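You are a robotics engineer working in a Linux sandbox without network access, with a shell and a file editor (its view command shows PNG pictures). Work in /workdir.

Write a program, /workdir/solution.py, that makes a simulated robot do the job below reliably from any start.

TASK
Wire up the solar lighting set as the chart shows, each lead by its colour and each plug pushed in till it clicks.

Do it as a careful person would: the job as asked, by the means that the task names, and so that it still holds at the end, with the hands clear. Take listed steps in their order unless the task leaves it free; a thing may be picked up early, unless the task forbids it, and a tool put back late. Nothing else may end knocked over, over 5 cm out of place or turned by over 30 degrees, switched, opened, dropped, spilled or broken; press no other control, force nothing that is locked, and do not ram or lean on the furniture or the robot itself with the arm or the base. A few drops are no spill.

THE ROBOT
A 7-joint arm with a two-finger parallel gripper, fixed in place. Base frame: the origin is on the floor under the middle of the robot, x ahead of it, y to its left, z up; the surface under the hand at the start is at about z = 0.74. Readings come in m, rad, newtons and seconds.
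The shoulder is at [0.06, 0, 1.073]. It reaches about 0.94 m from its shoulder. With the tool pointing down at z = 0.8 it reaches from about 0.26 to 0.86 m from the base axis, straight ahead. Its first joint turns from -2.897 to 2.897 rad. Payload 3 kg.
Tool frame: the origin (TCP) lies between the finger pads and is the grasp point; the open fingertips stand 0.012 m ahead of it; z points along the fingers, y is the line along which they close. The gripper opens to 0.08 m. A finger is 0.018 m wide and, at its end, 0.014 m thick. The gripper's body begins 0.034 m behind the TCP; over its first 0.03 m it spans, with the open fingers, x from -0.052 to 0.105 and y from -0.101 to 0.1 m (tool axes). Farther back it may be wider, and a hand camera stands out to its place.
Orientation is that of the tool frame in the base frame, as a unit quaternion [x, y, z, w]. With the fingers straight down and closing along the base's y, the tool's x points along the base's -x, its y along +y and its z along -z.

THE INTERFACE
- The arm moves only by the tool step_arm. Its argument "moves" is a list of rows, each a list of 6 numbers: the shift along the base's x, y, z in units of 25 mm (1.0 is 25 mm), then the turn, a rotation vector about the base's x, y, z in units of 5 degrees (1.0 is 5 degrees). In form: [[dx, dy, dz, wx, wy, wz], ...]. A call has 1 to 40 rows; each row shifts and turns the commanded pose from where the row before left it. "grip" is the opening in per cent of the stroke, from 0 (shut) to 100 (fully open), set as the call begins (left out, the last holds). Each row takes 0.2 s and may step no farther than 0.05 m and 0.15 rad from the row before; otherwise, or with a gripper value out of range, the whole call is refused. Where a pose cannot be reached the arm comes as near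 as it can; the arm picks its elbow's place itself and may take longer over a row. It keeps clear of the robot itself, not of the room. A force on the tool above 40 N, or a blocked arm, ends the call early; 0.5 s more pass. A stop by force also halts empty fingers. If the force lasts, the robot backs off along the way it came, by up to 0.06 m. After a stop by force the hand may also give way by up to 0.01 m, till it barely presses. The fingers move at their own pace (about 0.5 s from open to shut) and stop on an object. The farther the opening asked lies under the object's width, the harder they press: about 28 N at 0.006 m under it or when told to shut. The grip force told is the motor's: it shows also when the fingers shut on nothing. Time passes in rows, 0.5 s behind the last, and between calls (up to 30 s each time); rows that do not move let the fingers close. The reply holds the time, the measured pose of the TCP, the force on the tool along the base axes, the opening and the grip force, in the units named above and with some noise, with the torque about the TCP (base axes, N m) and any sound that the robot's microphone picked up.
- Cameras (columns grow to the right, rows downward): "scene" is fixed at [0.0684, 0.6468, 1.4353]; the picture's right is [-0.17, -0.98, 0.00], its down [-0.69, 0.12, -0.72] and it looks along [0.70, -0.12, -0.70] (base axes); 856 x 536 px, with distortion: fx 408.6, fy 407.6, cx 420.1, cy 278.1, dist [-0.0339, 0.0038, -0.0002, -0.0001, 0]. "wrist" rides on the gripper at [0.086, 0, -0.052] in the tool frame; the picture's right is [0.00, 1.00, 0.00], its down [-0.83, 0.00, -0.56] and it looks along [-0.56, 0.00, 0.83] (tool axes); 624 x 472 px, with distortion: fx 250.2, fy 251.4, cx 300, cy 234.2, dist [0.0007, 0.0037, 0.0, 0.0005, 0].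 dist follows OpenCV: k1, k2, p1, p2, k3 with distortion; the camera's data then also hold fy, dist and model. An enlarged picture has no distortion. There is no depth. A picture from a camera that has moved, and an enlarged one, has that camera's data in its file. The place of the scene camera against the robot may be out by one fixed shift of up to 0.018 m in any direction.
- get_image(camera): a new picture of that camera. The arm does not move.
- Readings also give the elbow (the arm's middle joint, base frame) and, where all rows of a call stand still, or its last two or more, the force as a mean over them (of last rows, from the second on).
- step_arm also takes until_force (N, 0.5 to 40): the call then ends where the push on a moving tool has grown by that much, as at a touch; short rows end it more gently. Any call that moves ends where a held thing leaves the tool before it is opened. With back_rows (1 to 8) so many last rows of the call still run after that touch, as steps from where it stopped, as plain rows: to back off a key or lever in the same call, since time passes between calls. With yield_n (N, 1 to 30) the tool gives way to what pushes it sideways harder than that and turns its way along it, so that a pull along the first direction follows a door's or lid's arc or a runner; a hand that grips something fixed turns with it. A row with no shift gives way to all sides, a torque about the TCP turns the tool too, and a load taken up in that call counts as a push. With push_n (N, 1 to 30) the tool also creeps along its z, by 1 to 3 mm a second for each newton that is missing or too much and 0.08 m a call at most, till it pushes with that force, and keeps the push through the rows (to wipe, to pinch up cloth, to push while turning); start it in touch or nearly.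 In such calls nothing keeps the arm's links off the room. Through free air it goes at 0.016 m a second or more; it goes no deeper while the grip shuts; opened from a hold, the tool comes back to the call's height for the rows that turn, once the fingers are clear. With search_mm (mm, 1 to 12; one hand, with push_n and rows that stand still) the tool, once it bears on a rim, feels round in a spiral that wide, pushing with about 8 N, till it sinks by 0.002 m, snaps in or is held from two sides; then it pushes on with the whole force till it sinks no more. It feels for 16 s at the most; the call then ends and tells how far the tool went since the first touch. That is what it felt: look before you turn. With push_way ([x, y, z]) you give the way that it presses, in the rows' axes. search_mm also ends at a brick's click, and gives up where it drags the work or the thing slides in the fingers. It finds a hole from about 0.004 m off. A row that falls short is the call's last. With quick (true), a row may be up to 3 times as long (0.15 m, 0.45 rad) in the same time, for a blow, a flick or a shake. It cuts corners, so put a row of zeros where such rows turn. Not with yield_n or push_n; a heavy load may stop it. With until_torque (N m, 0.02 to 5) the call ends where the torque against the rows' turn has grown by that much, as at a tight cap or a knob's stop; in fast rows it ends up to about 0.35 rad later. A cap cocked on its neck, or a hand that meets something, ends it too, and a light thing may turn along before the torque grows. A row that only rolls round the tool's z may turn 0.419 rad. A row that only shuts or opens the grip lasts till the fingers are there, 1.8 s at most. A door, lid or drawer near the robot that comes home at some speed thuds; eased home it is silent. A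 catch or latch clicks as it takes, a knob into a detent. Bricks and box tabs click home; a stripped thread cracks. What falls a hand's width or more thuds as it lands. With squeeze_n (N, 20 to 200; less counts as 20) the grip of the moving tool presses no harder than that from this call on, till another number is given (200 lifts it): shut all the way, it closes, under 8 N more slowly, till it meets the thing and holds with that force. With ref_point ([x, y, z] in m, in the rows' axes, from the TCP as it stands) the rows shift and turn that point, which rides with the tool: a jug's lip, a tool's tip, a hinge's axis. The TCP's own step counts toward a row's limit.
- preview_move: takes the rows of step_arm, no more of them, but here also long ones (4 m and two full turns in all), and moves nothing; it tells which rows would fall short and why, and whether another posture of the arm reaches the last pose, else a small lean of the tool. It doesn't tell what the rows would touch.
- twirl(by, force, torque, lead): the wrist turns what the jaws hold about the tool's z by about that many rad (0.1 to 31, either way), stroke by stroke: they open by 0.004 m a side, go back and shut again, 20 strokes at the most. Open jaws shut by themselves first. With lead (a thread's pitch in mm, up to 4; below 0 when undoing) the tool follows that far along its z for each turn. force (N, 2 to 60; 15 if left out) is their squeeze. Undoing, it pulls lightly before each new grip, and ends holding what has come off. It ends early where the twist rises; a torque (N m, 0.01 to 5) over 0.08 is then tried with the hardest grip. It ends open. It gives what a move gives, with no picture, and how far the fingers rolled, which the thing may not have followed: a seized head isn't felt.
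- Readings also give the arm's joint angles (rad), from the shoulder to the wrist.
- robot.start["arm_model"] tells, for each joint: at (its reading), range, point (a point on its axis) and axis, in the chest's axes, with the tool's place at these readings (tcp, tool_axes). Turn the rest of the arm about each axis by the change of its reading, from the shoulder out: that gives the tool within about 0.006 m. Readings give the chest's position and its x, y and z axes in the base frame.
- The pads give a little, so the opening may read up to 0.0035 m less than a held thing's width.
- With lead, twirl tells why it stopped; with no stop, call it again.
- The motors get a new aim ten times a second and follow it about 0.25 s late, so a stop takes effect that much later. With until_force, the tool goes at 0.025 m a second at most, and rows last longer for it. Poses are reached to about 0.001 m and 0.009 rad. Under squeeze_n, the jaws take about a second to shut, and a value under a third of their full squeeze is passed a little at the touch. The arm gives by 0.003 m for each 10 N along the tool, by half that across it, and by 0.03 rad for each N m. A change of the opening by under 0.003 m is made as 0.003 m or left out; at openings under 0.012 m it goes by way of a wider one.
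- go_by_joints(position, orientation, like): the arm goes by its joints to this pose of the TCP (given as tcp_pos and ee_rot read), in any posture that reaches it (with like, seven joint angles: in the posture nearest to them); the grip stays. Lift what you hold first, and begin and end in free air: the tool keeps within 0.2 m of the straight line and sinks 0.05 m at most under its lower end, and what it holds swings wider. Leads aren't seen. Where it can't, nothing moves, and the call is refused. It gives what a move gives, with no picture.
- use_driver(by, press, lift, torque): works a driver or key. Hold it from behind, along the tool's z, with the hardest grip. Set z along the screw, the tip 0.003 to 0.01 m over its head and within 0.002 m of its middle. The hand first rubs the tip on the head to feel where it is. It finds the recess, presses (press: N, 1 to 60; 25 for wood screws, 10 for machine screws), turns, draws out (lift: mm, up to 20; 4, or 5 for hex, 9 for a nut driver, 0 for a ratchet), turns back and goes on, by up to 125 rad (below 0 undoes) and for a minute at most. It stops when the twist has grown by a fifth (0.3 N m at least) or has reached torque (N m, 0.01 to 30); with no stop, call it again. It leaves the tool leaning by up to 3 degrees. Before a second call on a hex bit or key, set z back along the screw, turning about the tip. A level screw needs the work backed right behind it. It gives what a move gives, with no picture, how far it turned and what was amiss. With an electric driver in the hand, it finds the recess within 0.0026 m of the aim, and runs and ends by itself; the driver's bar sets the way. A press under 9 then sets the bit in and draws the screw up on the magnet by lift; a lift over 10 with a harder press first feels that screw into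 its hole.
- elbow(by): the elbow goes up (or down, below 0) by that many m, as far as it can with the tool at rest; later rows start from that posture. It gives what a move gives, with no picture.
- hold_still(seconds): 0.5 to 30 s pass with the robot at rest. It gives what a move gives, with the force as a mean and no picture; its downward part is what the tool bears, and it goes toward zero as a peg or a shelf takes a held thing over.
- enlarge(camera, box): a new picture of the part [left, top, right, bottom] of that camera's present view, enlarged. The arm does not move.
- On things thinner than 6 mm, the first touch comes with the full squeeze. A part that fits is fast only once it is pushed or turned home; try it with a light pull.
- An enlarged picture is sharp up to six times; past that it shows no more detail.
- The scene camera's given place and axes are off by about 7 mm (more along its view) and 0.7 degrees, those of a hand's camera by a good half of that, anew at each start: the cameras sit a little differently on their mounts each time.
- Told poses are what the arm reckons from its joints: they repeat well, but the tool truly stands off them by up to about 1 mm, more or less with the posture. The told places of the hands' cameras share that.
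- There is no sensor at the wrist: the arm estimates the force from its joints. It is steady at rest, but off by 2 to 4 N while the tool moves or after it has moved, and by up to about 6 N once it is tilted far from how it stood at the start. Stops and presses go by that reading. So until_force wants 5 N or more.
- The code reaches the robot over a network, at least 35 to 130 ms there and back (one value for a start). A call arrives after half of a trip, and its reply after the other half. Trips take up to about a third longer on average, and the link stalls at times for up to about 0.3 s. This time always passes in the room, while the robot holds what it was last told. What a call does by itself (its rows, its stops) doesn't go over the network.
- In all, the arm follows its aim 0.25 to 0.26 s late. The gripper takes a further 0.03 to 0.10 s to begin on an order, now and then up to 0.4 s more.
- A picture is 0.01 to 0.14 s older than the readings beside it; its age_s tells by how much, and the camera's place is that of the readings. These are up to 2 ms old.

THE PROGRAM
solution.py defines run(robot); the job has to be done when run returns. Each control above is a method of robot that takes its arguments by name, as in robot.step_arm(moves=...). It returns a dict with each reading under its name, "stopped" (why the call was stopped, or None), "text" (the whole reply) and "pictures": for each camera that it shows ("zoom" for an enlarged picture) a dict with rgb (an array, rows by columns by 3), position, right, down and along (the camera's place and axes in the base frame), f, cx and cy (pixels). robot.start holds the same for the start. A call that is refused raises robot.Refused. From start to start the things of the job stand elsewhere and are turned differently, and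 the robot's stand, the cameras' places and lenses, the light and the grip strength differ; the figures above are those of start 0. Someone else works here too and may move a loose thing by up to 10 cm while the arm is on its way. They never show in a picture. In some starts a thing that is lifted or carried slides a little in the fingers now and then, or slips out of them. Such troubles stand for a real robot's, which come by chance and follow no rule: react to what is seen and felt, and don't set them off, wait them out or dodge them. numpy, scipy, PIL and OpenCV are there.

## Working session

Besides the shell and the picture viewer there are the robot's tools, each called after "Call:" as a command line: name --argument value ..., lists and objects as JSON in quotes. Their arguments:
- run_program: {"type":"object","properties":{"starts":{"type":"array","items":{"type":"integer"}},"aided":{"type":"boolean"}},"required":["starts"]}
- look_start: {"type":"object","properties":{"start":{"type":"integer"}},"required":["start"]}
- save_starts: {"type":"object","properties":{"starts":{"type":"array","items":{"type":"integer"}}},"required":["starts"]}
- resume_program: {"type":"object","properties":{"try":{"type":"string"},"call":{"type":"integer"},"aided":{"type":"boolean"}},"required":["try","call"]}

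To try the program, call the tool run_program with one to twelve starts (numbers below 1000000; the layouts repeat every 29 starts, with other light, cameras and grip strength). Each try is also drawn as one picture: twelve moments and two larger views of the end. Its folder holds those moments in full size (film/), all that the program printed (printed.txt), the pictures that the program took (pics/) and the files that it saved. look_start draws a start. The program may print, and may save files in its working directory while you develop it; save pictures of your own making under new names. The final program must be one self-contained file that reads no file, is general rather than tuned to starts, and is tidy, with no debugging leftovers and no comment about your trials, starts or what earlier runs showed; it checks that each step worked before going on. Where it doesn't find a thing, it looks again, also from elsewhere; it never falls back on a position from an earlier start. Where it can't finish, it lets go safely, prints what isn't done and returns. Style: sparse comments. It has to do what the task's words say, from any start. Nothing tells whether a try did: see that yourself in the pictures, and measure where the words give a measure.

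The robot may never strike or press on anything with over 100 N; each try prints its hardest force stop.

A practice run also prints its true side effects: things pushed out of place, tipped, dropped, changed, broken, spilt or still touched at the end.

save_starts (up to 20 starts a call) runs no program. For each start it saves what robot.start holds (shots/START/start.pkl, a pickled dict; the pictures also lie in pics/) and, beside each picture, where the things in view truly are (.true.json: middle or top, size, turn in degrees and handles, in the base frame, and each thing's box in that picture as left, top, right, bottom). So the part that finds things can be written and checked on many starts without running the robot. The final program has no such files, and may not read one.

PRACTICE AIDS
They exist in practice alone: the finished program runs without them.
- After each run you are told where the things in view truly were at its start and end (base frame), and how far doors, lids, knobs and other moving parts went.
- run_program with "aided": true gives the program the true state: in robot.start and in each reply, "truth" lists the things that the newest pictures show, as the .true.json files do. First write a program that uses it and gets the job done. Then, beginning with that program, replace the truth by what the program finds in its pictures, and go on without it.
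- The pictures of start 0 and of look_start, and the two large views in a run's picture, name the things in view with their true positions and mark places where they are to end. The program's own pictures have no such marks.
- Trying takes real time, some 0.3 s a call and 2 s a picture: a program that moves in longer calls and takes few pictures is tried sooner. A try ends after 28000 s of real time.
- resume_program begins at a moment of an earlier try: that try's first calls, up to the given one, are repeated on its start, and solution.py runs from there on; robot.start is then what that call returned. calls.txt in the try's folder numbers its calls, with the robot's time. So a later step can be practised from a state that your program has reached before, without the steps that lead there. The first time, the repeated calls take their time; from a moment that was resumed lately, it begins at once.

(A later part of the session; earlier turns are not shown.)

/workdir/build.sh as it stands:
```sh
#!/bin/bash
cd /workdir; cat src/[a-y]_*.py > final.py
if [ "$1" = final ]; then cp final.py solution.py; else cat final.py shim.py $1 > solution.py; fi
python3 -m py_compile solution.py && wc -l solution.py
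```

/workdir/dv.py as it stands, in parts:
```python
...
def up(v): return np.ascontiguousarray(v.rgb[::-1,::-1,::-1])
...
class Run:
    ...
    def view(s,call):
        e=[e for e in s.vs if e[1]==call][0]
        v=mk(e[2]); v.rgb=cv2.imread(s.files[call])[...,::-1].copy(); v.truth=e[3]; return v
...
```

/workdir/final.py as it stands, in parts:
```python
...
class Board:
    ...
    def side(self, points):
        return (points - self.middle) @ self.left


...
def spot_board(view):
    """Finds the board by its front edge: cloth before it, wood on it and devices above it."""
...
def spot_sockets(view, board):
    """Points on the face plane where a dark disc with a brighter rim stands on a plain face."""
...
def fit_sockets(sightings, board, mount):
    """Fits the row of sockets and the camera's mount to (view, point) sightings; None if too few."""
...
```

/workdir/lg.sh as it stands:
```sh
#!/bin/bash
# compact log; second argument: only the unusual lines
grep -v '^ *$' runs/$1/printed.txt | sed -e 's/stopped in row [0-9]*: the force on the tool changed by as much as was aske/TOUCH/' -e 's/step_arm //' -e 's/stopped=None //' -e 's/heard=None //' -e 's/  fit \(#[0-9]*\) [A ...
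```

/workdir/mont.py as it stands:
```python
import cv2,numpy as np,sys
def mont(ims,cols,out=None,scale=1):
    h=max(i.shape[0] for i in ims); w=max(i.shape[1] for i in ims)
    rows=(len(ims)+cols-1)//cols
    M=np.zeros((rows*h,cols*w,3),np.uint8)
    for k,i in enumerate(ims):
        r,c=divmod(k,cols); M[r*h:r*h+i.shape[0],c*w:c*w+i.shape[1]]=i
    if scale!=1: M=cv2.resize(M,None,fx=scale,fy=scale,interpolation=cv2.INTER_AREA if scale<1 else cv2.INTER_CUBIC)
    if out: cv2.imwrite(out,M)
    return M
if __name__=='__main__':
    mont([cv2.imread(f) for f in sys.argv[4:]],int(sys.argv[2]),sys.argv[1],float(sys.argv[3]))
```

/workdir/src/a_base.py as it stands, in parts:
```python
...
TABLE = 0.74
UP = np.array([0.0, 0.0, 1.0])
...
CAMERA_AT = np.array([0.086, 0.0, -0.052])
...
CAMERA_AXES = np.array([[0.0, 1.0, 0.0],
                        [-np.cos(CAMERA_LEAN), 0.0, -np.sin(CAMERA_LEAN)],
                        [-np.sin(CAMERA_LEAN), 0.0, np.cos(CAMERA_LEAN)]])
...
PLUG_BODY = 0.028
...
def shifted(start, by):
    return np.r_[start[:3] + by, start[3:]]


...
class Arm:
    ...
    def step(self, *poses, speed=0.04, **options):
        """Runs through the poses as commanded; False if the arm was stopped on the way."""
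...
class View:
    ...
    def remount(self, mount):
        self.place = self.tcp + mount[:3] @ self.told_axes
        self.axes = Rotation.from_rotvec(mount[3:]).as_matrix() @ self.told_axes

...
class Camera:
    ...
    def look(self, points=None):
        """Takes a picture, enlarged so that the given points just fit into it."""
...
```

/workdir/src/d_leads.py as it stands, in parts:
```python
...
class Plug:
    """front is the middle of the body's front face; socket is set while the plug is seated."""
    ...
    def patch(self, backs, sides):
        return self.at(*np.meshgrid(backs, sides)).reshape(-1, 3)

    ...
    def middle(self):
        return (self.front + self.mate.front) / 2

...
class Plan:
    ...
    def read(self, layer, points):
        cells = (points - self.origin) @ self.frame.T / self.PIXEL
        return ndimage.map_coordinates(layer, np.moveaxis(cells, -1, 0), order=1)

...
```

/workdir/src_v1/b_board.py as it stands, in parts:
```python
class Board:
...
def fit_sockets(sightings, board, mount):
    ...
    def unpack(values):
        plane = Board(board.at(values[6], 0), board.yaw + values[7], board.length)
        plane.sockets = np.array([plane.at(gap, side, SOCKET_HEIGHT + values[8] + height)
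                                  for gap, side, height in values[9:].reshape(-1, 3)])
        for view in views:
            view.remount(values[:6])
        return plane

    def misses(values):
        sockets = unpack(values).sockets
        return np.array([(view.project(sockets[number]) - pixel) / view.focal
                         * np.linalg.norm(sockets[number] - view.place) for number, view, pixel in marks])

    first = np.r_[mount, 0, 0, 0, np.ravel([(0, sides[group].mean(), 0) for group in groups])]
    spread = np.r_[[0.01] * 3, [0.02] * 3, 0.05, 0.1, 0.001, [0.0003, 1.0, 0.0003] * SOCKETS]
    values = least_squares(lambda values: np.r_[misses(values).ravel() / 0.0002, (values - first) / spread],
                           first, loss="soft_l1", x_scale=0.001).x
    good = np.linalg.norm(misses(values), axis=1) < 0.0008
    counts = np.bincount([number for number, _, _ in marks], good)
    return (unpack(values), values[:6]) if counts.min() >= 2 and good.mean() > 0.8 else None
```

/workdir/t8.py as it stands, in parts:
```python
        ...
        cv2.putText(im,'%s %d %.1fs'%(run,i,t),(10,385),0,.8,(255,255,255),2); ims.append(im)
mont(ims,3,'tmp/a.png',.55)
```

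```bash
cd /workdir; for s in 30 33 46 51 49 50 40 53; do echo == $s; ./lg.sh 018_start$s q; done
```

```text
== 30
Not done, as the ten sockets were not found: the yellow lead from socket 1 to socket 2 is not fully plugged in; the yellow lead from socket 3 to socke
END seated [] calls 83 real 140
== 33
   #60 F=[3.2, -0.8, -1.2] w=0.0799 REACH
Not done, as the ten sockets were not found: the yellow lead from socket 1 to socket 2 is not fully plugged in; the yellow lead from socket 3 to socke
END seated [] calls 86 real 150
== 46
   #26 F=[1.6, -1.5, -0.2] w=0.0801 REACH
  cable #135 R True g248 s198 z13 y78 -> g294 s50 z16 y90 top 262
  grasp #199 g126 s25 z16 y-10 w=0.0121 
  cable #223 Y True g350 s-42 z13 y72 -> g325 s155 z16 y90 top 263
  cable #260 Y True g148 s116 z13 y-27 -> g138 s125 z16 y-0 top 83
  cable #274 Y True g129 s120 z13 y-19 -> g165 s125 z16 y0 top 83
  cable #290 R True g146 s14 z13 y55 -> g162 s50 z16 y-0 top 83
  grasp #304 g119 s71 z17 y41 w=0.0121 
END seated [0, 1, 2, 3, 4, 5, 6, 7, 8, 9] calls 336 real 638
== 51
  cable #87 Y True g347 s99 z13 y-57 -> g294 s260 z16 y-90 top 262
   #148 F=[0.6, -0.4, 0.1] w=0.0160 REACH
  cable #148 R True g251 s145 z13 y-80 -> g421 s-74 z16 y-61 top 263
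  cable #165 Y True g302 s-108 z13 y82 -> g340 s155 z16 y90 top 263
  cable #249 W True g99 s-28 z13 y32 -> g162 s-10 z16 y0 top 83
  cable #289 R True g325 s-12 z13 y-14 -> g138 s35 z16 y0 top 83
  grasp #324 g168 s-62 z16 y-62 w=0.0109 
END seated [0, 1, 2, 3, 4, 5, 6, 7, 8, 9] calls 338 real 658
== 49
  cable #88 Y True g308 s7 z13 y39 -> g430 s230 z16 y90 top 263
  cable #148 R True g256 s121 z13 y-80 -> g338 s5 z16 y-90 top 262
END seated [0, 1, 2, 3, 4, 5, 6, 7, 8, 9] calls 279 real 557
== 50
   #136 F=[-0.6, -0.3, -1.3] w=0.0159 REACH
  cable #136 Y True g288 s-54 z13 y-84 -> g400 s305 z16 y-90 top 263
  hindrance #137 (row 3: the arm would meet the robot's body; short by 0.032 
  hindrance #237 (row 5: the arm would meet the robot's body; short by 0.045 
  hindrance #238 (row 6: the arm would meet the robot's body; short by 0.017 
  hindrance #239 (row 5: the arm would meet the robot's body; short by 0.045 
  hindrance #240 (row 6: the arm would meet the robot's body; short by 0.017 
  hindrance #241 (row 5: the arm would meet the robot's body; short by 0.045 
  hindrance #242 (row 6: the arm would meet the robot's body; short by 0.017 
  hindrance #243 (row 5: the arm would meet the robot's body; short by 0.045 
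  hindrance #244 (row 6: the arm would meet the robot's body; short by 0.017 
  hindrance #245 (row 5: the arm would meet the robot's body; short by 0.045 
  hindrance #246 (row 6: the arm would meet the robot's body; short by 0.017 
  hindrance #247 (row 5: the arm would meet the robot's body; short by 0.045 
  hindrance #248 (row 6: the arm would meet the robot's body; short by 0.017 
  swing #250 -1 True
  hindrance #251 (row 6: joint 4, 7 at its end (1 is at the shoulder); short 
  hindrance #252 (row 8: the arm would meet the robot's body; short by 0.034 
  hindrance #253 (row 6: joint 4, 7 at its end (1 is at the shoulder); short 
  hindrance #254 (row 8: the arm would meet the robot's body; short by 0.034 
  hindrance #255 (row 6: joint 4, 7 at its end (1 is at the shoulder); short 
  hindrance #256 (row 8: the arm would meet the robot's body; short by 0.034 
  swing #258 0 True
  hindrance #259 (row 6: joint 4, 7 at its end (1 is at the shoulder); short 
  hindrance #260 (row 8: the arm would meet the robot's body; short by 0.023 
  hindrance #261 (row 6: joint 4, 7 at its end (1 is at the shoulder); short 
  hindrance #262 (row 8: the arm would meet the robot's body; short by 0.023 
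  hindrance #263 (row 6: joint 4, 7 at its end (1 is at the shoulder); short 
  hindrance #264 (row 8: the arm would meet the robot's body; short by 0.023 
  cable #264 Y False g400 s295 z13 y-74 -> g291 s125 z16 y-90 top 274
END seated [0, 1, 2, 3, 4, 5, 6, 7, 8, 9] calls 308 real 568
== 40
  cable #140 Y True g285 s-118 z13 y71 -> g354 s155 z16 y90 top 262
  cable #156 W True g216 s-29 z13 y-30 -> g321 s-175 z16 y-90 top 304
END seated [0, 1, 2, 3, 4, 5, 6, 7, 8, 9] calls 291 real 553
== 53
  grasp #65 g119 s-338 z16 y-30 w=0.0120 
  grasp #84 g173 s286 z16 y-0 w=0.0120 
  hindrance #118 (row 27: the arm would meet the robot's body; short by 0.004
  hindrance #119 (row 27: the arm would meet the robot's body; short by 0.01 
  cable #129 Y True g290 s-144 z13 y-89 -> g400 s215 z16 y-90 top 263
  grasp #145 g64 s33 z16 y6 w=0.0120 
  cable #166 W True g109 s14 z13 y53 -> g186 s-10 z16 y-0 top 83
  grasp #180 g197 s4 z19 y74 w=0.0120 
  cable #225 R True g116 s25 z13 y33 -> g270 s-85 z16 y0 top 83
  grasp #240 g264 s-60 z18 y-64 w=0.0120 
END seated [0, 1, 2, 3, 4, 5, 6, 7, 8, 9] calls 298 real 563
```

```bash
cd /workdir && ./lg.sh 018_start32 q
```

```text
  cable #85 Y True g310 s38 z13 y60 -> g405 s2 z16 y119 top 262
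  cable #124 W True g111 s1 z13 y46 -> g162 s-10 z16 y-0 top 83
  cable #162 Y True g358 s180 z13 y-81 -> g295 s290 z16 y-90 top 263
  grasp #173 g236 s161 z13 y-80 w=0.0040 
  cable #178 R True g236 s161 z13 y-80 -> g385 s-85 z16 y-90 top 263
  hindrance #271 (row 2: joint 5, 6 at its end (1 is at the shoulder); short 
   #313 stopped=TOUCH F=[-2.4, 0.5, -0.8] w=0.0119 
   #318 stopped=TOUCH F=[-2.8, 2.0, -2.2] w=0.0119 
   #323 stopped=TOUCH F=[0.6, 1.6, 0.1] w=0.0119 
   #328 stopped=TOUCH F=[-2.6, 2.8, -0.5] w=0.0119 
  insert #347 3 False w=0.0119 tilt 31.7
  PUT DOWN #348
   #370 stopped=TOUCH F=[-1.0, 0.6, -3.3] w=0.0119 
   #375 stopped=TOUCH F=[-0.9, 0.9, -0.4] w=0.0119 
   #381 stopped=TOUCH F=[-1.5, 1.8, 1.0] w=0.0119 
   #392 stopped=TOUCH F=[-3.0, 1.0, 0.3] w=0.0119 
  insert #405 3 False w=0.0119 tilt 30.0
  PUT DOWN #406
   #428 stopped=TOUCH F=[-2.9, 1.2, -0.9] w=0.0115 
   #433 stopped=TOUCH F=[-1.4, 1.5, -0.8] w=0.0115 
  insert #460 3 False w=0.0119 tilt 30.0
  PUT DOWN #461
  cable #477 Y True g112 s97 z13 y-20 -> g138 s95 z16 y0 top 83
   #498 stopped=TOUCH F=[-3.5, 0.5, -1.8] w=0.0115 
   #504 stopped=TOUCH F=[-3.5, 1.1, -3.7] w=0.0115 
   #509 stopped=TOUCH F=[-0.4, 1.4, 0.7] w=0.0119 
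   #519 stopped=TOUCH F=[-1.2, 1.8, -0.3] w=0.0119 
  insert #532 3 False w=0.0119 tilt 30.0
  PUT DOWN #533
   #552 stopped=TOUCH F=[-2.4, 1.2, -0.8] w=0.0119 
   #558 stopped=TOUCH F=[-4.2, 1.3, -0.7] w=0.0119 
   #563 stopped=TOUCH F=[-2.1, -0.4, 1.1] w=0.0119 
  insert #586 3 False w=0.0119 tilt 30.0
  PUT DOWN #587
  cable #603 Y True g124 s103 z13 y-22 -> g156 s95 z16 y-0 top 83
END seated [0, 1, 2, 3, 4, 5, 6, 7, 8, 9] calls 630 real 1201
```

```bash
cd /workdir && ./lg.sh 018_start32 | sed -n '/survey #2[89]/,$p' | grep -v TOUCH | head -50; python3 sv.py 018_start32 280 640; python3 - <<'E'
from dv import *
R=Run('018_start32'); b=R.board
for e in R.calls:
    if 306<=e[1]<=348 or 612<=e[1]<=622:
        r=e[3]; t=np.array(r['tcp_pos']); d=t-b.sockets[3]
        print(e[1],'g%5.1f s%5.1f z%5.1f'%(-d@b.ahead*1e3,d@b.left*1e3,d[2]*1e3),r['ft_force'],r.get('heard'),str(r['stopped'])[:20])
E
```

```text
survey #298 t=507 seated=012456789 n=10 
 fit #302 Y[g218.2 s10.0 z5.7 y-84.3 p-0.0] q=0.76 err(fwd -1.4 lat 0.1 z -1.3 yaw -0.2) tilt 90
  grasp #309 g221 s34 z16 y-84 w=0.0119 
  insert #347 3 False w=0.0119 tilt 31.7
  PUT DOWN #348
survey #356 t=592 seated=012456789 n=10 
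 fit #360 Y[g60.8 s88.6 z8.8 y-5.4 p10.9] q=1.00 err(fwd 0.1 lat 0.2 z -3.2 yaw 3.7) tilt 101
  grasp #366 g86 s91 z16 y-5 w=0.0119 
  insert #405 3 False w=0.0119 tilt 30.0
  PUT DOWN #406
survey #412 t=665 seated=012456789 n=10 
 fit #416 Y[g61.6 s96.6 z9.1 y4.2 p11.5] q=1.00 err(fwd -0.6 lat 0.6 z -3.0 yaw 8.3) tilt 102
  grasp #423 g87 s95 z16 y4 w=0.0115 
  insert #460 3 False w=0.0119 tilt 30.0
  PUT DOWN #461
survey #467 t=740 seated=012456789 n=10 
  grasp #472 g112 s97 z13 y-20 w=0.0032 
  cable #477 Y True g112 s97 z13 y-20 -> g138 s95 z16 y0 top 83
survey #483 t=767 seated=012456789 n=10 
 fit #487 Y[g84.6 s66.3 z8.9 y-27.4 p12.2] q=0.99 err(fwd -0.4 lat 0.7 z -3.4 yaw 1.7) tilt 102
  grasp #494 g107 s78 z16 y-27 w=0.0115 
  insert #532 3 False w=0.0119 tilt 30.0
  PUT DOWN #533
survey #539 t=840 seated=012456789 n=10 
 fit #543 Y[g61.3 s86.5 z9.3 y-8.2 p12.1] q=1.00 err(fwd -0.3 lat -0.1 z -2.9 yaw 1.9) tilt 102
  grasp #549 g86 s90 z16 y-8 w=0.0119 
  insert #586 3 False w=0.0119 tilt 30.0
  PUT DOWN #587
survey #593 t=917 seated=012456789 n=10 
  grasp #598 g124 s103 z13 y-22 w=0.0032 
  cable #603 Y True g124 s103 z13 y-22 -> g156 s95 z16 y-0 top 83
survey #607 t=942 seated=012456789 n=10 
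 fit #611 Y[g84.8 s101.2 z4.5 y7.6 p-0.5] q=1.00 err(fwd -0.5 lat 0.4 z -2.4 yaw 0.6) tilt 90
  grasp #617 g109 s98 z16 y8 w=0.0119 
  insert #622 3 True w=0.0115 tilt 31.6
survey #630 t=974 seated=0123456789 n=10 
All five leads are wired as the chart shows.
END seated [0, 1, 2, 3, 4, 5, 6, 7, 8, 9] calls 630 real 1201
9
306 g220.1 s-59.3 z-16.4 [0.3, 0.7, 0.2] None None
307 g220.9 s-60.0 z-16.5 [0.9, 1.4, -0.7] None None
308 g220.7 s-59.6 z-22.3 [0.5, 0.6, -0.4] None None
309 g220.7 s-59.6 z-22.3 [0.7, 0.5, -0.5] None None
310 g 46.6 s -1.1 z  9.0 [-0.3, 0.9, -1.1] None None
311 g 38.6 s -0.9 z  9.1 [1.1, 1.2, -0.4] None None
312 g 38.1 s  0.5 z  9.9 [1.6, 1.2, -1.1] None None
313 g 27.8 s -0.2 z  8.8 [-2.4, 0.5, -0.8] None stopped in row 7: th
314 g 27.8 s -0.2 z  8.9 [-1.9, 0.8, -0.6] None None
315 g 37.1 s  0.2 z 10.9 [0.8, 1.0, 0.3] None None
316 g 37.3 s  0.1 z  7.9 [0.2, 0.6, -0.5] None None
317 g 37.9 s  0.2 z  6.7 [0.3, 0.3, 0.4] None None
318 g 29.1 s -0.3 z  4.8 [-2.8, 2.0, -2.2] None stopped in row 7: th
319 g 29.1 s -0.3 z  4.7 [-3.6, 1.2, -3.5] None None
320 g 37.1 s  0.4 z  9.3 [0.1, 1.8, -1.0] None None
321 g 37.2 s  0.3 z 14.2 [-0.4, 1.2, -0.4] None None
322 g 38.1 s  0.2 z 13.1 [-1.2, 0.9, 0.2] None None
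323 g 29.0 s  0.6 z 11.9 [0.6, 1.6, 0.1] None stopped in row 7: th
324 g 28.7 s -0.2 z 12.9 [0.4, 1.5, 0.4] None None
325 g 38.4 s -0.5 z 13.4 [-0.6, 1.6, 0.0] None None
326 g 38.3 s -0.5 z  5.0 [0.2, 1.2, 0.7] None None
327 g 38.6 s  0.1 z  3.7 [0.0, 1.1, 0.3] None None
328 g 26.4 s -0.6 z -0.5 [-2.6, 2.8, -0.5] None stopped in row 7: th
329 g 26.4 s -0.6 z -0.5 [-2.6, 2.7, -1.0] None None
330 g 37.2 s  0.3 z  4.0 [-0.2, 1.3, 0.5] None None
331 g 37.4 s  3.4 z  9.9 [-0.4, 1.4, -0.5] None None
332 g 37.9 s  2.9 z  9.8 [-0.3, 1.1, -0.1] None None
333 g 24.1 s  2.1 z  5.8 [-18.3, 0.9, -3.2] None None
334 g 24.6 s  2.5 z  9.3 [-2.7, 0.3, -0.8] None None
335 g 37.5 s  2.8 z  9.8 [1.0, 0.1, -0.6] None None
336 g 38.2 s -3.4 z 10.3 [1.0, 1.3, -1.1] None None
337 g 38.2 s -3.6 z  8.8 [1.0, 1.2, 0.1] None None
338 g 38.8 s -2.5 z 10.1 [0.6, 0.9, 0.1] None None
339 g 23.5 s -1.9 z  8.3 [-17.7, 0.7, 0.5] None None
340 g 23.9 s -1.9 z 10.2 [-0.9, 1.1, -0.4] None None
341 g 38.2 s -2.7 z 10.5 [-0.2, 1.2, -1.0] None None
342 g 38.7 s  0.5 z 16.2 [0.0, 0.5, -0.6] None None
343 g 37.4 s  0.7 z 15.9 [-0.2, 1.2, -0.3] None None
344 g 38.7 s -0.4 z 15.9 [0.0, 1.5, -0.1] None None
345 g 23.2 s -0.5 z 14.4 [-16.5, 0.8, 1.3] None None
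346 g 23.7 s -0.4 z 15.0 [-0.9, 0.3, -0.6] None None
347 g 38.4 s -0.2 z 16.2 [0.8, 0.5, 0.7] None None
348 g 89.4 s -0.7 z-14.2 [2.8, 0.2, 5.5] None None
613 g108.2 s  5.0 z 18.5 [0.5, -0.3, 1.2] None None
614 g108.6 s  4.7 z-15.4 [0.0, -0.2, 0.9] None None
615 g108.6 s  4.8 z-16.2 [0.0, -0.3, 1.3] None None
616 g108.4 s  4.7 z-22.3 [0.0, 0.3, 1.6] None None
617 g108.3 s  4.8 z-22.0 [-0.3, 0.3, 1.3] None None
618 g 46.4 s  0.7 z  9.4 [-1.4, 0.2, 0.4] None None
619 g 38.0 s  0.5 z  9.6 [-1.6, 0.1, 0.4] None None
620 g 37.5 s -0.2 z  9.9 [-1.1, -0.5, -0.3] None None
621 g 24.5 s  0.0 z  9.9 [4.4, 0.7, 0.0] snap stopped in row 7: th
622 g 24.5 s -0.1 z 10.0 [4.6, 1.8, -1.7] None None
```

View /workdir/tmp/b.png

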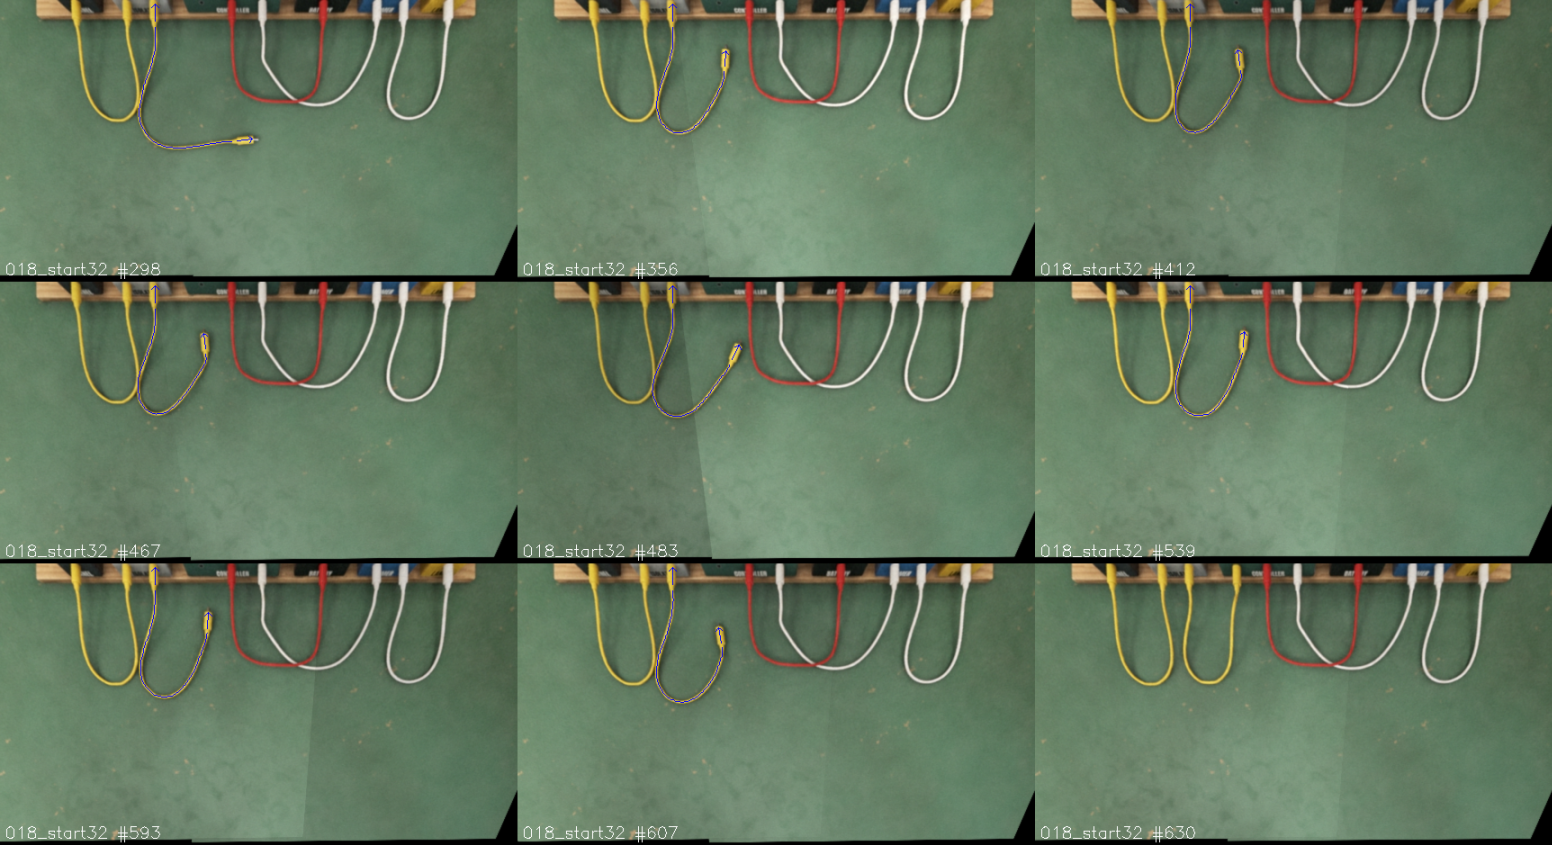

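```bash
cd /workdir && cat > x5.py <<'E'
def experiment(job):
    arm, b = job.arm, job.board
    S = b.sockets[3]; ims = []
    def tell(tag):
        p = Plug('yellow', arm.tcp + .024 * b.ahead - .0095 * UP, b.yaw)
        v = job.camera.look(p.patch([0.0, PLUG_BODY], [-0.015, 0.015])); ims.append(v.rgb[::-2, ::-2, ::-1])
        t = TRUTH[0]; t = t['things'] if isinstance(t, dict) else t
        x = min([x for x in t if 'plug' in x['name']], key=lambda x: np.linalg.norm(np.array(x['centre']) - arm.tcp))
        print(tag, 'tcp-S', (arm.tcp - S) * 1e3, 'plug-tcp', (np.array(x['centre']) - arm.tcp) * 1e3, x['yaw'], x.get('tilt'), 'F', arm.force, arm.reply['grasp_force'], arm.width)
    print('S', S); tell('start')
    for k in range(7):
        arm.step(shifted(arm.aim, .003 * b.ahead)); tell(k)
    cv2.imwrite('hand.png', np.vstack([np.hstack(ims[:4]), np.hstack(ims[4:])]))
E
python3 mkres.py 018_start32 312 x5.py; python3 - <<'E'
from dv import *
for s in (46,51,49,50,32,40,53):
    R=Run('018_start%d'%s); print(s,R.mount*1e3,'z',(R.board.sockets[:,2].mean()-.78)*1e3,'x',R.board.middle[0], [e[3]['grasp_force'] for e in R.calls if 'snap' in str(e[3].get('heard'))][:3], [bool(e[3]['stopped']) for e in R.calls if 'snap' in str(e[3].get('heard'))].count(True))
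E
```

```text
1431 solution.py
46 [  1.4625 -47.7192 -98.8895   4.5036  -3.5134  -1.1326] z -0.29301667873060655 x 0.7400682366810756 [25.2, 24.8, 24.7] 2
51 [  0.7195 -43.6834 -91.3194  -3.6557   0.1118  -0.9325] z -0.5741765925327824 x 0.7385210855983104 [42.8, 43.4, 43.5] 3
49 [  -0.9942  -43.8814 -100.3108    8.84      6.4477   -9.2944] z -0.375966800271077 x 0.7402469617879811 [39.4, 39.1, 39.2] 5
50 [ -0.7389 -45.2176 -93.2802   1.2034   5.3896  -3.2305] z -0.33247350377241247 x 0.6894604186657125 [38.3, 37.9, 37.5] 1
32 [  2.9829 -47.3824 -98.2615   5.1318  -3.0983   4.2037] z -1.3236572174615269 x 0.7397483346557745 [22.6, 22.8, 23.4] 3
40 [  2.0549 -41.4378 -91.7931  -3.4318  -1.6899   1.2846] z 0.08474370964028921 x 0.594440630778861 [36.9, 37.0, 36.8] 3
53 [  2.1687 -41.0961 -84.576   12.2757   3.9418   3.3574] z 0.15307919849794072 x 0.6897044551039284 [25.4, 25.0, 25.0] 4
```

Call:
resume_program --try "018_start32" --call 312 --aided true

```text
start 32: the program ran to its end; ended at 540 s after 15 calls; force stops 0; side effects: light lead0 b is still touched; picture: runs/019_start32/film.png
truly, at the start (base frame, m): yellow lead middle [0.486, -0.099, 0.744]; yellow plug middle [0.597, -0.115, 0.747], turned -114.0 degrees; yellow plug middle [0.562, -0.18, 0.746], turned -117.0 degrees; yellow lead middle [0.445, 0.085, 0.743]; yellow plug middle [0.545, 0.136, 0.746], turned -84.0 degrees; yellow plug middle [0.556, 0.055, 0.747], turned -86.0 degrees; red lead middle [0.567, 0.065, 0.743]; red plug middle [0.665, 0.12, 0.746], turned -81.0 degrees; red plug middle [0.678, 0.041, 0.746], turned -81.0 degrees; white lead middle [0.507, -0.327, 0.743]; white plug middle [0.619, -0.337, 0.746], turned -116.0 degrees; white plug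 middle [0.584, -0.409, 0.746], turned -116.0 degrees; white lead middle [0.575, -0.104, 0.743]; white plug middle [0.664, -0.041, 0.746], turned -82.0 degrees; white plug middle [0.689, -0.118, 0.746], turned -75.0 degrees
truly, at the end (base frame, m): yellow lead middle [0.62, 0.034, 0.758]; yellow plug middle [0.726, 0.068, 0.779], turned -90.0 degrees; yellow plug middle [0.722, -0.01, 0.778], turned -90.0 degrees; yellow lead middle [0.622, 0.151, 0.759]; yellow plug middle [0.726, 0.195, 0.779], turned -90.0 degrees; yellow plug middle [0.726, 0.112, 0.779], turned -90.0 degrees; red lead middle [0.629, -0.137, 0.761]; red plug middle [0.725, -0.06, 0.779], turned -89.0 degrees; white lead middle [0.623, -0.376, 0.759]; white plug middle [0.726, -0.415, 0.78], turned -90.0 degrees; white lead middle [0.631, -0.203, 0.757]; white plug middle [0.726, -0.11, 0.779], turned -90.0 degrees; wiring chart middle [0.951, -0.111, 0.873], turned -92.0 degrees
S [ 0.7397 -0.0102  0.7785]
start tcp-S [-37.972    0.4942   9.9193] plug-tcp [  9.3   0.7 -10.4] -89.0 90 F [ 1.6  1.2 -1.1] 22.7 0.0119
0 tcp-S [-35.072   -0.3058  10.2193] plug-tcp [ 9.4  0.5 -9.7] -89.0 90 F [ 1.8  1.  -0.4] 22.7 0.0119
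1 tcp-S [-32.572   -0.1058  10.4193] plug-tcp [ 8.9  0.3 -9.9] -90.0 92 F [1.5 0.2 0.5] 23.1 0.0119
2 tcp-S [-30.472   -0.2058  10.1193] plug-tcp [ 9.8  0.4 -9.6] -90.0 92 F [-3.9 -0.6  0.5] 23.1 0.0119
3 tcp-S [-28.872   -0.2058  10.4193] plug-tcp [ 9.2  0.4 -9.9] -90.0 92 F [-6.8  0.1  1.3] 23.2 0.0119
4 tcp-S [-27.572   -0.2058  10.3193] plug-tcp [ 8.9  0.4 -9.8] -90.0 93 F [-12.4   0.3   2.9] 22.7 0.0119
5 tcp-S [-26.972   -0.2058   9.4193] plug-tcp [ 9.3  0.4 -9.9] -90.0 94 F [-18.2   0.5   3.9] 22.5 0.0119
6 tcp-S [-26.372   -0.0058   8.4193] plug-tcp [ 8.7  0.2 -8.9] -90.0 96 F [-26.3   0.6   2.9] 23.2 0.0119
END seated [0, 1, 2, 4, 5, 6, 7, 8, 9] calls 327 real 16
```

View /workdir/runs/019_start32/hand.png

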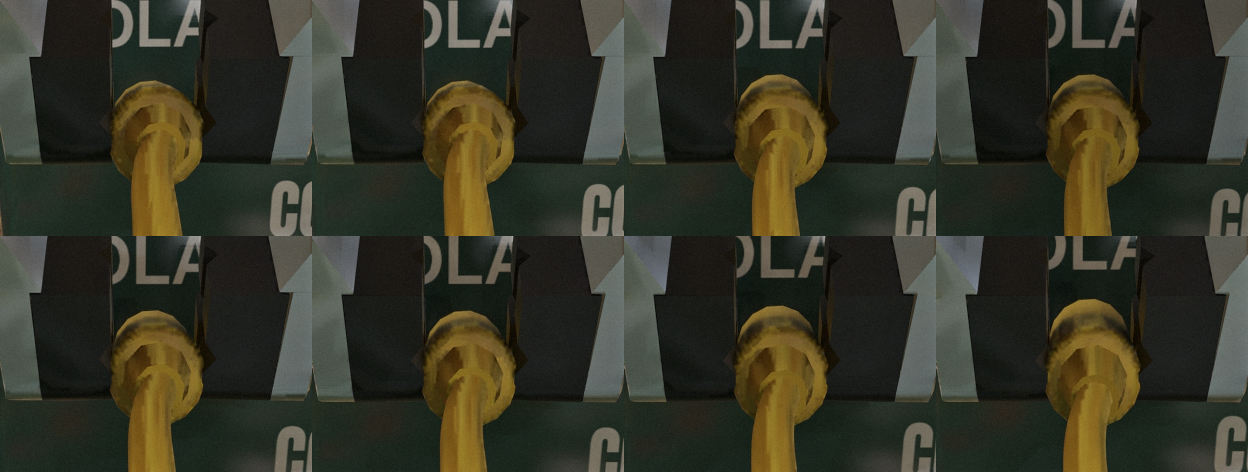

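```bash
cd /workdir && cat > x5.py <<'E'
def experiment(job):
    arm, b = job.arm, job.board
    S = b.sockets[3]; base = arm.aim.copy()
    def tell(tag, look=False):
        s = ''
        if look:
            job.camera.look()
            t = TRUTH[0]; t = t['things'] if isinstance(t, dict) else t
            x = min([x for x in t if 'plug' in x['name']], key=lambda x: np.linalg.norm(np.array(x['centre']) - arm.tcp))
            s = '%s %s %s' % (((np.array(x['centre']) - arm.tcp) * 1e3).round(1), x['yaw'], x.get('tilt'))
        print(tag, ((arm.tcp - S) * 1e3).round(1), 'F', arm.force, s)
    def go(f, u, **k): return arm.step(shifted(base, f * 1e-3 * b.ahead + u * 1e-3 * UP), speed=.003, **k)
    go(0, 7)
    for f in (4, 6, 8, 10): go(f, 7); tell('miss %d' % f, f == 10)
    go(0, 7); go(0, -2); tell('back', True)
    for f in (4, 6, 8, 10): go(f, -2); tell('low %d' % f, f == 10)
    go(10, 1.5); tell('raised', True)
    for f in (11.5, 13, 14.5, 16, 17.5, 19, 20.5): go(f, 1.5); tell('in %.1f' % f, f > 20)
E
python3 mkres.py 018_start32 312 x5.py
```

```text
1436 solution.py
```

Call:
resume_program --try "018_start32" --call 312 --aided true

```text
start 32: the program ran to its end; ended at 552 s after 24 calls; force stops 0; side effects: light lead0 b is still touched; picture: runs/020_start32/film.png
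truly, at the start (base frame, m): yellow lead middle [0.486, -0.099, 0.744]; yellow plug middle [0.597, -0.115, 0.747], turned -114.0 degrees; yellow plug middle [0.562, -0.18, 0.746], turned -117.0 degrees; yellow lead middle [0.445, 0.085, 0.743]; yellow plug middle [0.545, 0.136, 0.746], turned -84.0 degrees; yellow plug middle [0.556, 0.055, 0.747], turned -86.0 degrees; red lead middle [0.567, 0.065, 0.743]; red plug middle [0.665, 0.12, 0.746], turned -81.0 degrees; red plug middle [0.678, 0.041, 0.746], turned -81.0 degrees; white lead middle [0.507, -0.327, 0.743]; white plug middle [0.619, -0.337, 0.746], turned -116.0 degrees; white plug middle [0.584, -0.409, 0.746], turned -116.0 degrees; white lead middle [0.575, -0.104, 0.743]; white plug middle [0.664, -0.041, 0.746], turned -82.0 degrees; white plug middle [0.689, -0.118, 0.746], turned -75.0 degrees
truly, at the end (base frame, m): yellow lead middle [0.617, 0.035, 0.759]; yellow plug middle [0.726, 0.068, 0.779], turned -90.0 degrees; yellow plug middle [0.716, -0.009, 0.777], turned -90.0 degrees; yellow lead middle [0.622, 0.151, 0.759]; yellow plug middle [0.726, 0.195, 0.779], turned -90.0 degrees; yellow plug middle [0.726, 0.112, 0.779], turned -90.0 degrees; red lead middle [0.629, -0.137, 0.761]; red plug middle [0.725, -0.06, 0.779], turned -89.0 degrees; white lead middle [0.623, -0.376, 0.759]; white plug middle [0.726, -0.415, 0.78], turned -90.0 degrees; white lead middle [0.631, -0.203, 0.757]; white plug middle [0.726, -0.11, 0.779], turned -90.0 degrees; wiring chart middle [0.951, -0.111, 0.873], turned -92.0 degrees
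miss 4 [-33.8   0.1  17.2] F [ 0.5  0.9 -0.2] 
miss 6 [-32.6  -0.3  16.9] F [ 0.   1.8 -0.8] 
miss 8 [-32.6  -0.3  17. ] F [-6.6  1.8  0.6] 
miss 10 [-32.5  -0.3  16.8] F [-13.5   1.7   2.3] [  8.8   0.5 -10.3] -90.0 90
back [-37.8  -0.    7.6] F [0.6 1.8 1.5] [  9.1   1.2 -10.1] -90.0 90
low 4 [-34.8   0.2   7.7] F [-0.1  1.5 -0.1] 
low 6 [-32.9   0.1   7.4] F [-0.5  1.5 -0.7] 
low 8 [-32.8   0.1   7.5] F [-6.9  1.3  0.7] 
low 10 [-32.8   0.2   7.5] F [-13.4   1.2   1.9] [  9.1   1.  -10. ] -90.0 90
raised [-32.7   0.2   7.7] F [-11.4   1.3  -3.3] [  9.    1.  -10.2] -90.0 90
in 11.5 [-32.7   0.2   7.8] F [-15.1   1.9  -2.4] 
in 13.0 [-32.6   0.2   7.9] F [-22.9   2.   -0.1] 
in 14.5 [-32.5   0.5   7.9] F [-24.3   1.6  -0.3] 
in 16.0 [-32.2   0.6   7.7] F [-26.7   2.1   0. ] 
in 17.5 [-31.5   0.6   7.5] F [-28.4   1.8   0.2] 
in 19.0 [-28.7   0.3   8.2] F [-26.    1.5   0.1] 
in 20.5 [-28.6   0.4   8.2] F [-30.1   1.5   0.9] [ 4.9  0.8 -9.7] -90.0 89
END seated [0, 1, 2, 4, 5, 6, 7, 8, 9] calls 336 real 24
```

```bash
cd /workdir && python3 - <<'E'
s=open('x5.py').read()
s=s[:s.index('    go(0, 7)')]+'''    for f in (4, 6, 8, 10): go(f, 0); tell('low %d' % f, f == 10)
    go(10, 1.5); tell('raised', True)
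    go(0, 1.5); tell('back', True)
    for f in (4, 6, 8, 10, 11.5, 13, 14.5, 16, 17.5, 19, 20.5): go(f, 1.5); tell('in %.1f' % f, f > 20 or f == 10)
'''
open('x5.py','w').write(s)
E
python3 mkres.py 018_start32 312 x5.py
```

```text
1434 solution.py
```

Call:
resume_program --try "018_start32" --call 312 --aided true

```text
start 32: the program ran to its end; ended at 549 s after 22 calls; force stops 0; side effects: light lead0 b is still touched; picture: runs/021_start32/film.png
truly, at the start (base frame, m): yellow lead middle [0.486, -0.099, 0.744]; yellow plug middle [0.597, -0.115, 0.747], turned -114.0 degrees; yellow plug middle [0.562, -0.18, 0.746], turned -117.0 degrees; yellow lead middle [0.445, 0.085, 0.743]; yellow plug middle [0.545, 0.136, 0.746], turned -84.0 degrees; yellow plug middle [0.556, 0.055, 0.747], turned -86.0 degrees; red lead middle [0.567, 0.065, 0.743]; red plug middle [0.665, 0.12, 0.746], turned -81.0 degrees; red plug middle [0.678, 0.041, 0.746], turned -81.0 degrees; white lead middle [0.507, -0.327, 0.743]; white plug middle [0.619, -0.337, 0.746], turned -116.0 degrees; white plug middle [0.584, -0.409, 0.746], turned -116.0 degrees; white lead middle [0.575, -0.104, 0.743]; white plug middle [0.664, -0.041, 0.746], turned -82.0 degrees; white plug middle [0.689, -0.118, 0.746], turned -75.0 degrees
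truly, at the end (base frame, m): yellow lead middle [0.622, 0.033, 0.76]; yellow plug middle [0.726, 0.068, 0.779], turned -90.0 degrees; yellow plug middle [0.726, -0.01, 0.78], turned -90.0 degrees; yellow lead middle [0.622, 0.151, 0.759]; yellow plug middle [0.726, 0.195, 0.779], turned -90.0 degrees; yellow plug middle [0.726, 0.112, 0.779], turned -90.0 degrees; red lead middle [0.629, -0.137, 0.761]; red plug middle [0.725, -0.06, 0.779], turned -89.0 degrees; white lead middle [0.623, -0.376, 0.759]; white plug middle [0.726, -0.415, 0.78], turned -90.0 degrees; white lead middle [0.631, -0.203, 0.757]; white plug middle [0.726, -0.11, 0.779], turned -90.0 degrees; wiring chart middle [0.951, -0.111, 0.873], turned -92.0 degrees
low 4 [-35.    0.2  10.1] F [ 1.3  0.6 -0.8] 
low 6 [-32.4   0.2   9.9] F [ 1.4  1.5 -0.5] 
low 8 [-30.9  -0.1  10.3] F [-2.8  0.8  0.6] 
low 10 [-29.9  -0.2  10.4] F [-5.2  1.2  1. ] [ 9.2  0.4 -9.9] -90.0 92
raised [-29.8  -0.3  10.5] F [-5.9  1.  -0.5] [  9.1   0.5 -10. ] -90.0 92
back [-37.7   0.5  12.1] F [ 0.8  0.5 -0.8] [ 9.   0.7 -9.6] -90.0 92
in 4.0 [-34.5  -0.1  11.6] F [-0.2  2.1 -1.7] 
in 6.0 [-32.2  -0.   11. ] F [-0.8  2.3 -1.4] 
in 8.0 [-30.7  -0.   11.2] F [-3.7  2.4 -0.6] 
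in 10.0 [-29.8   0.2  11.2] F [-4.8  3.  -0.2] [ 9.1  0.  -9.7] -91.0 91
in 11.5 [-28.6  -0.   11. ] F [-6.8  2.5  0.9] 
in 13.0 [-28.2  -0.   11. ] F [-8.6  2.6  1.2] 
in 14.5 [-27.6  -0.   11.3] F [-12.4   3.1   2. ] 
in 16.0 [-26.9  -0.1  11. ] F [-14.7   2.8   2.1] 
   #331 step_arm stopped=None heard=snap F=[-8.1, 2.7, 0.0] w=0.0119 
in 17.5 [-23.8  -0.2  11.2] F [-8.1  2.7  0. ] 
in 19.0 [-23.1  -0.   11. ] F [-12.9   2.5   2. ] 
in 20.5 [-23.1  -0.   11.1] F [-16.9   2.3   1.6] [ 9.4  0.2 -9.6] -90.0 91
END seated [0, 1, 2, 4, 5, 6, 7, 8, 9] calls 334 real 21
```

```bash
cd /workdir && cat > t11.py <<'E'
import sys
from dv import *
ims=[]
for run in sys.argv[1:]:
    R=Run(run)
    for e in R.vs[:14]:
        v=R.view(e[1]); im=cv2.resize(up(v),None,fx=.45,fy=.45,interpolation=cv2.INTER_AREA); cv2.putText(im,str(e[1]),(5,20),0,.6,(255,255,255),1); ims.append(im)
mont(ims,7,'tmp/a.png',.85)
E
python3 t11.py 018_start30 018_start33
```

```text
(no output)
```

View /workdir/tmp/a.png

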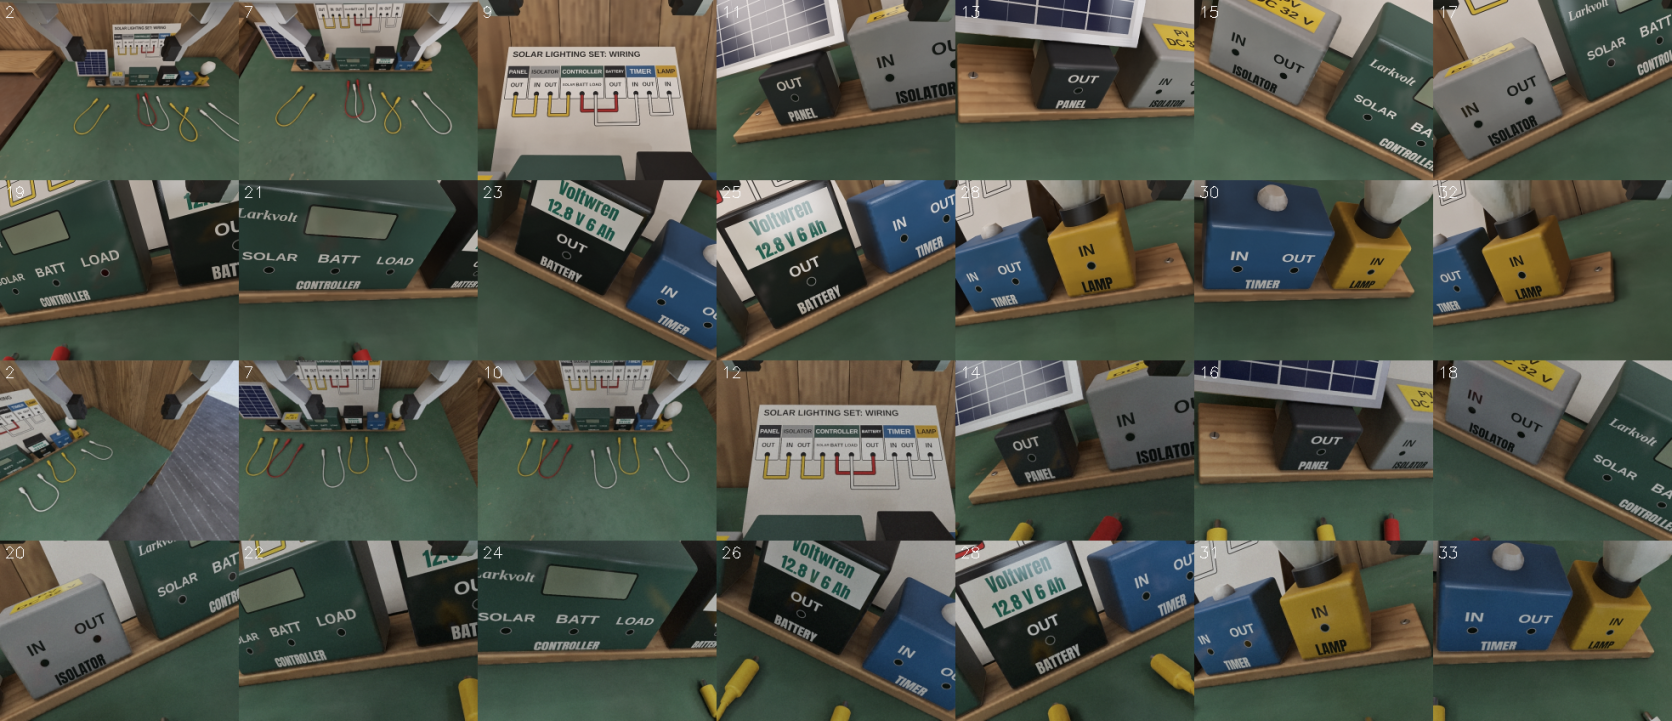

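```bash
cd /workdir && cat > t12.py <<'E'
import sys
from dv import *
M0=np.r_[CAMERA_AXES @ CAMERA_AT, np.zeros(3)]
def load(run):
    R=Run(run); vs=[]
    for e in R.vs:
        if R.surveys and e[1]>=R.surveys[0][1]-1: break
        v=R.view(e[1]); v.remount(M0); vs.append(v)
    k=max(i for i,v in enumerate(vs[:5]) if v.focal[0]<300)
    return spot_board(vs[k]), vs[k+2:]
if __name__=='__main__':
  for run in sys.argv[1:]:
    b,vs=load(run); print(run,b.middle,np.degrees(b.yaw),b.length)
    S=[]
    for v in vs[:10]:
        ps=spot_sockets(v,b); S+=[(v,p) for p in ps]
        print('  ',v.call,' '.join('(%.0f %.0f)'%(b.side(p)*1e3,(p[2]-TABLE)*1e3) for p in sorted(ps,key=lambda p:-b.side(p))))
    print(fit_sockets(S,b,M0) is not None)
E
python3 t12.py 018_start30 018_start33 018_start32
```

```text
018_start30 [ 0.7374 -0.1492  0.74  ] 0.07007057519054373 0.7627677979632049
   11 (294 40) (212 40)
   13 (294 38) (211 38)
   15 (211 39) (167 39) (89 39)
   17 (213 40) (169 40) (91 40) (42 40)
   19 (88 40) (39 40) (-11 40)
   21 (90 38) (40 38) (-10 38)
   23 (-111 39) (-199 39)
   25 (-109 40) (-197 40)
   28 (-199 40) (-243 40) (-316 40)
   30 (-198 39) (-242 39) (-315 38)
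False
018_start33 [0.5988 0.5262 0.74  ] 44.9990155597773 0.7688845342895327
   14 (298 41) (213 41)
   16 (293 37) (207 37)
   18 (215 39) (170 39) (90 39)
   20 (213 41) (168 41) (88 41)
   22 (94 41) (43 41) (-8 41)
   24 (91 37) (40 38) (-11 38)
   26 (-108 39) (-198 39)
   28 (-111 41) (-201 41)
   31 (-193 40) (-238 40) (-313 40)
   33 (-197 38) (-242 38) (-317 38)
False
018_start32 [ 0.7445 -0.1038  0.74  ] -0.10608376499008848 0.7580306952516416
   11 (296 40) (214 40)
   13 (293 38) (210 38)
   15 (213 41) (170 41) (93 41) (44 41)
   17 (209 39) (166 39) (88 39) (38 39)
   19 (88 41) (39 41) (-10 41)
   21 (88 40) (38 40) (-12 40)
   23 (-109 42) (-195 42)
   25 (-112 40) (-199 40)
   27 (-200 42) (-243 42) (-314 42)
   29 (-200 41) (-243 41) (-315 41)
True
```

```bash
cd /workdir && cat > t13.py <<'E'
import sys,inspect
from t12 import *
import dv
src=open('src/b_board.py').read()
src=src.replace("    return (unpack(values), values[:6]) if","    print('   counts',counts,'rms',np.round(np.linalg.norm(misses(values),axis=1)*1e3,1),'v',np.round(values[:9]*1e3,1))\n    return (unpack(values), values[:6]) if")
exec(src,dv.__dict__)
for run in sys.argv[1:]:
    b,vs=load(run); print(run)
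    for n in (10,22):
        if len(vs)>=n: print(dv.fit_sockets([(v,p) for v in vs[:n] for p in spot_sockets(v,b)],b,M0) is not None)
        for v in vs: v.remount(M0)
E
python3 t13.py 018_start30 018_start33 018_start32 018_start46
```

```text
018_start30
   counts [2. 4. 2. 2. 2. 2. 2. 2. 1. 2.] rms [0.4 0.6 0.3 0.3 0.4 0.3 0.2 0.2 0.1 1.3 0.1 1.1 0.1 0.9 0.4 0.4 0.2 0.1 0.1 0.1 0.8 0.4 1.7 0.6 1.1 0.3 0.5] v [ -0.3 -45.6 -90.8  22.7  -1.6  -1.2  -2.    0.3  -0.2]
False
   counts [3. 6. 4. 4. 4. 5. 6. 4. 3. 3.] rms [0.9 0.3 0.8 0.1 0.4 0.5 0.4 0.6 0.2 0.2 0.4 0.3 0.3 0.2 0.2 0.5 1.2 0.2 0.2 1.3 0.2 0.4 0.8 0.2 0.9 0.3 0.7 0.4 0.3 1.  0.6 0.2 0.2 0.3 0.2 0.1 0.4 0.1 0.1 0.8 0.3 0.1 1.6 0.2 1.1 0.6 0.3 1.1 1.6
 0.7 0.3 0.5 0.9] v [ -0.1 -45.8 -91.1  22.6  -1.9  -0.8  -1.6   0.8  -0.2]
False
018_start33
   counts [2. 3. 2. 3. 2. 2. 2. 4. 2. 1.] rms [0.3 0.6 0.3 0.6 0.8 0.7 0.  0.1 0.5 1.1 0.2 0.1 0.5 0.5 0.2 0.3 0.1 0.1 0.4 0.2 0.4 0.3 0.5 0.1 1.  0.4] v [ -0.6 -46.8 -89.4  11.5  -5.4  -1.8   4.6  -0.2  -0. ]
False
   counts [3. 5. 4. 5. 3. 6. 6. 6. 6. 3.] rms [0.2 0.1 0.6 1.  0.6 0.3 0.6 0.5 0.8 0.9 0.5 0.1 0.4 0.8 0.3 0.4 1.2 0.5 0.1 0.1 0.2 0.3 0.9 0.2 0.4 0.6 0.3 0.4 0.5 0.3 0.8 0.4 0.6 0.5 0.2 0.7 0.6 0.7 0.5 0.4 0.3 0.1 0.5 0.6 0.7 0.6 0.4 0.5 0.7
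 0.7 0.6 0.8] v [ -0.  -45.9 -90.    6.8  -2.6  -2.8   5.   -0.7   0.2]
True
018_start32
   counts [2. 4. 2. 4. 4. 2. 2. 4. 2. 2.] rms [0.3 0.5 0.3 0.  0.3 0.3 0.1 0.2 0.1 0.1 0.4 0.3 0.2 0.2 0.1 0.1 0.1 0.  0.4 0.3 0.6 0.1 0.2 0.3 0.2 0.1 0.1 0.1] v [  3.  -47.4 -98.3   5.1  -3.1   4.2   4.7   3.   -1.3]
True
018_start46
   counts [2. 4. 2. 4. 4. 2. 2. 4. 3. 2.] rms [0.4 0.3 0.5 0.  0.2 0.2 0.  0.1 0.1 0.1 0.1 0.5 0.2 0.1 0.3 0.1 0.1 0.1 0.2 0.2 0.3 0.2 0.2 0.1 0.2 0.  0.2 0.2 0.1] v [  1.5 -47.7 -98.9   4.5  -3.5  -1.1   5.   -2.3  -0.3]
True
```

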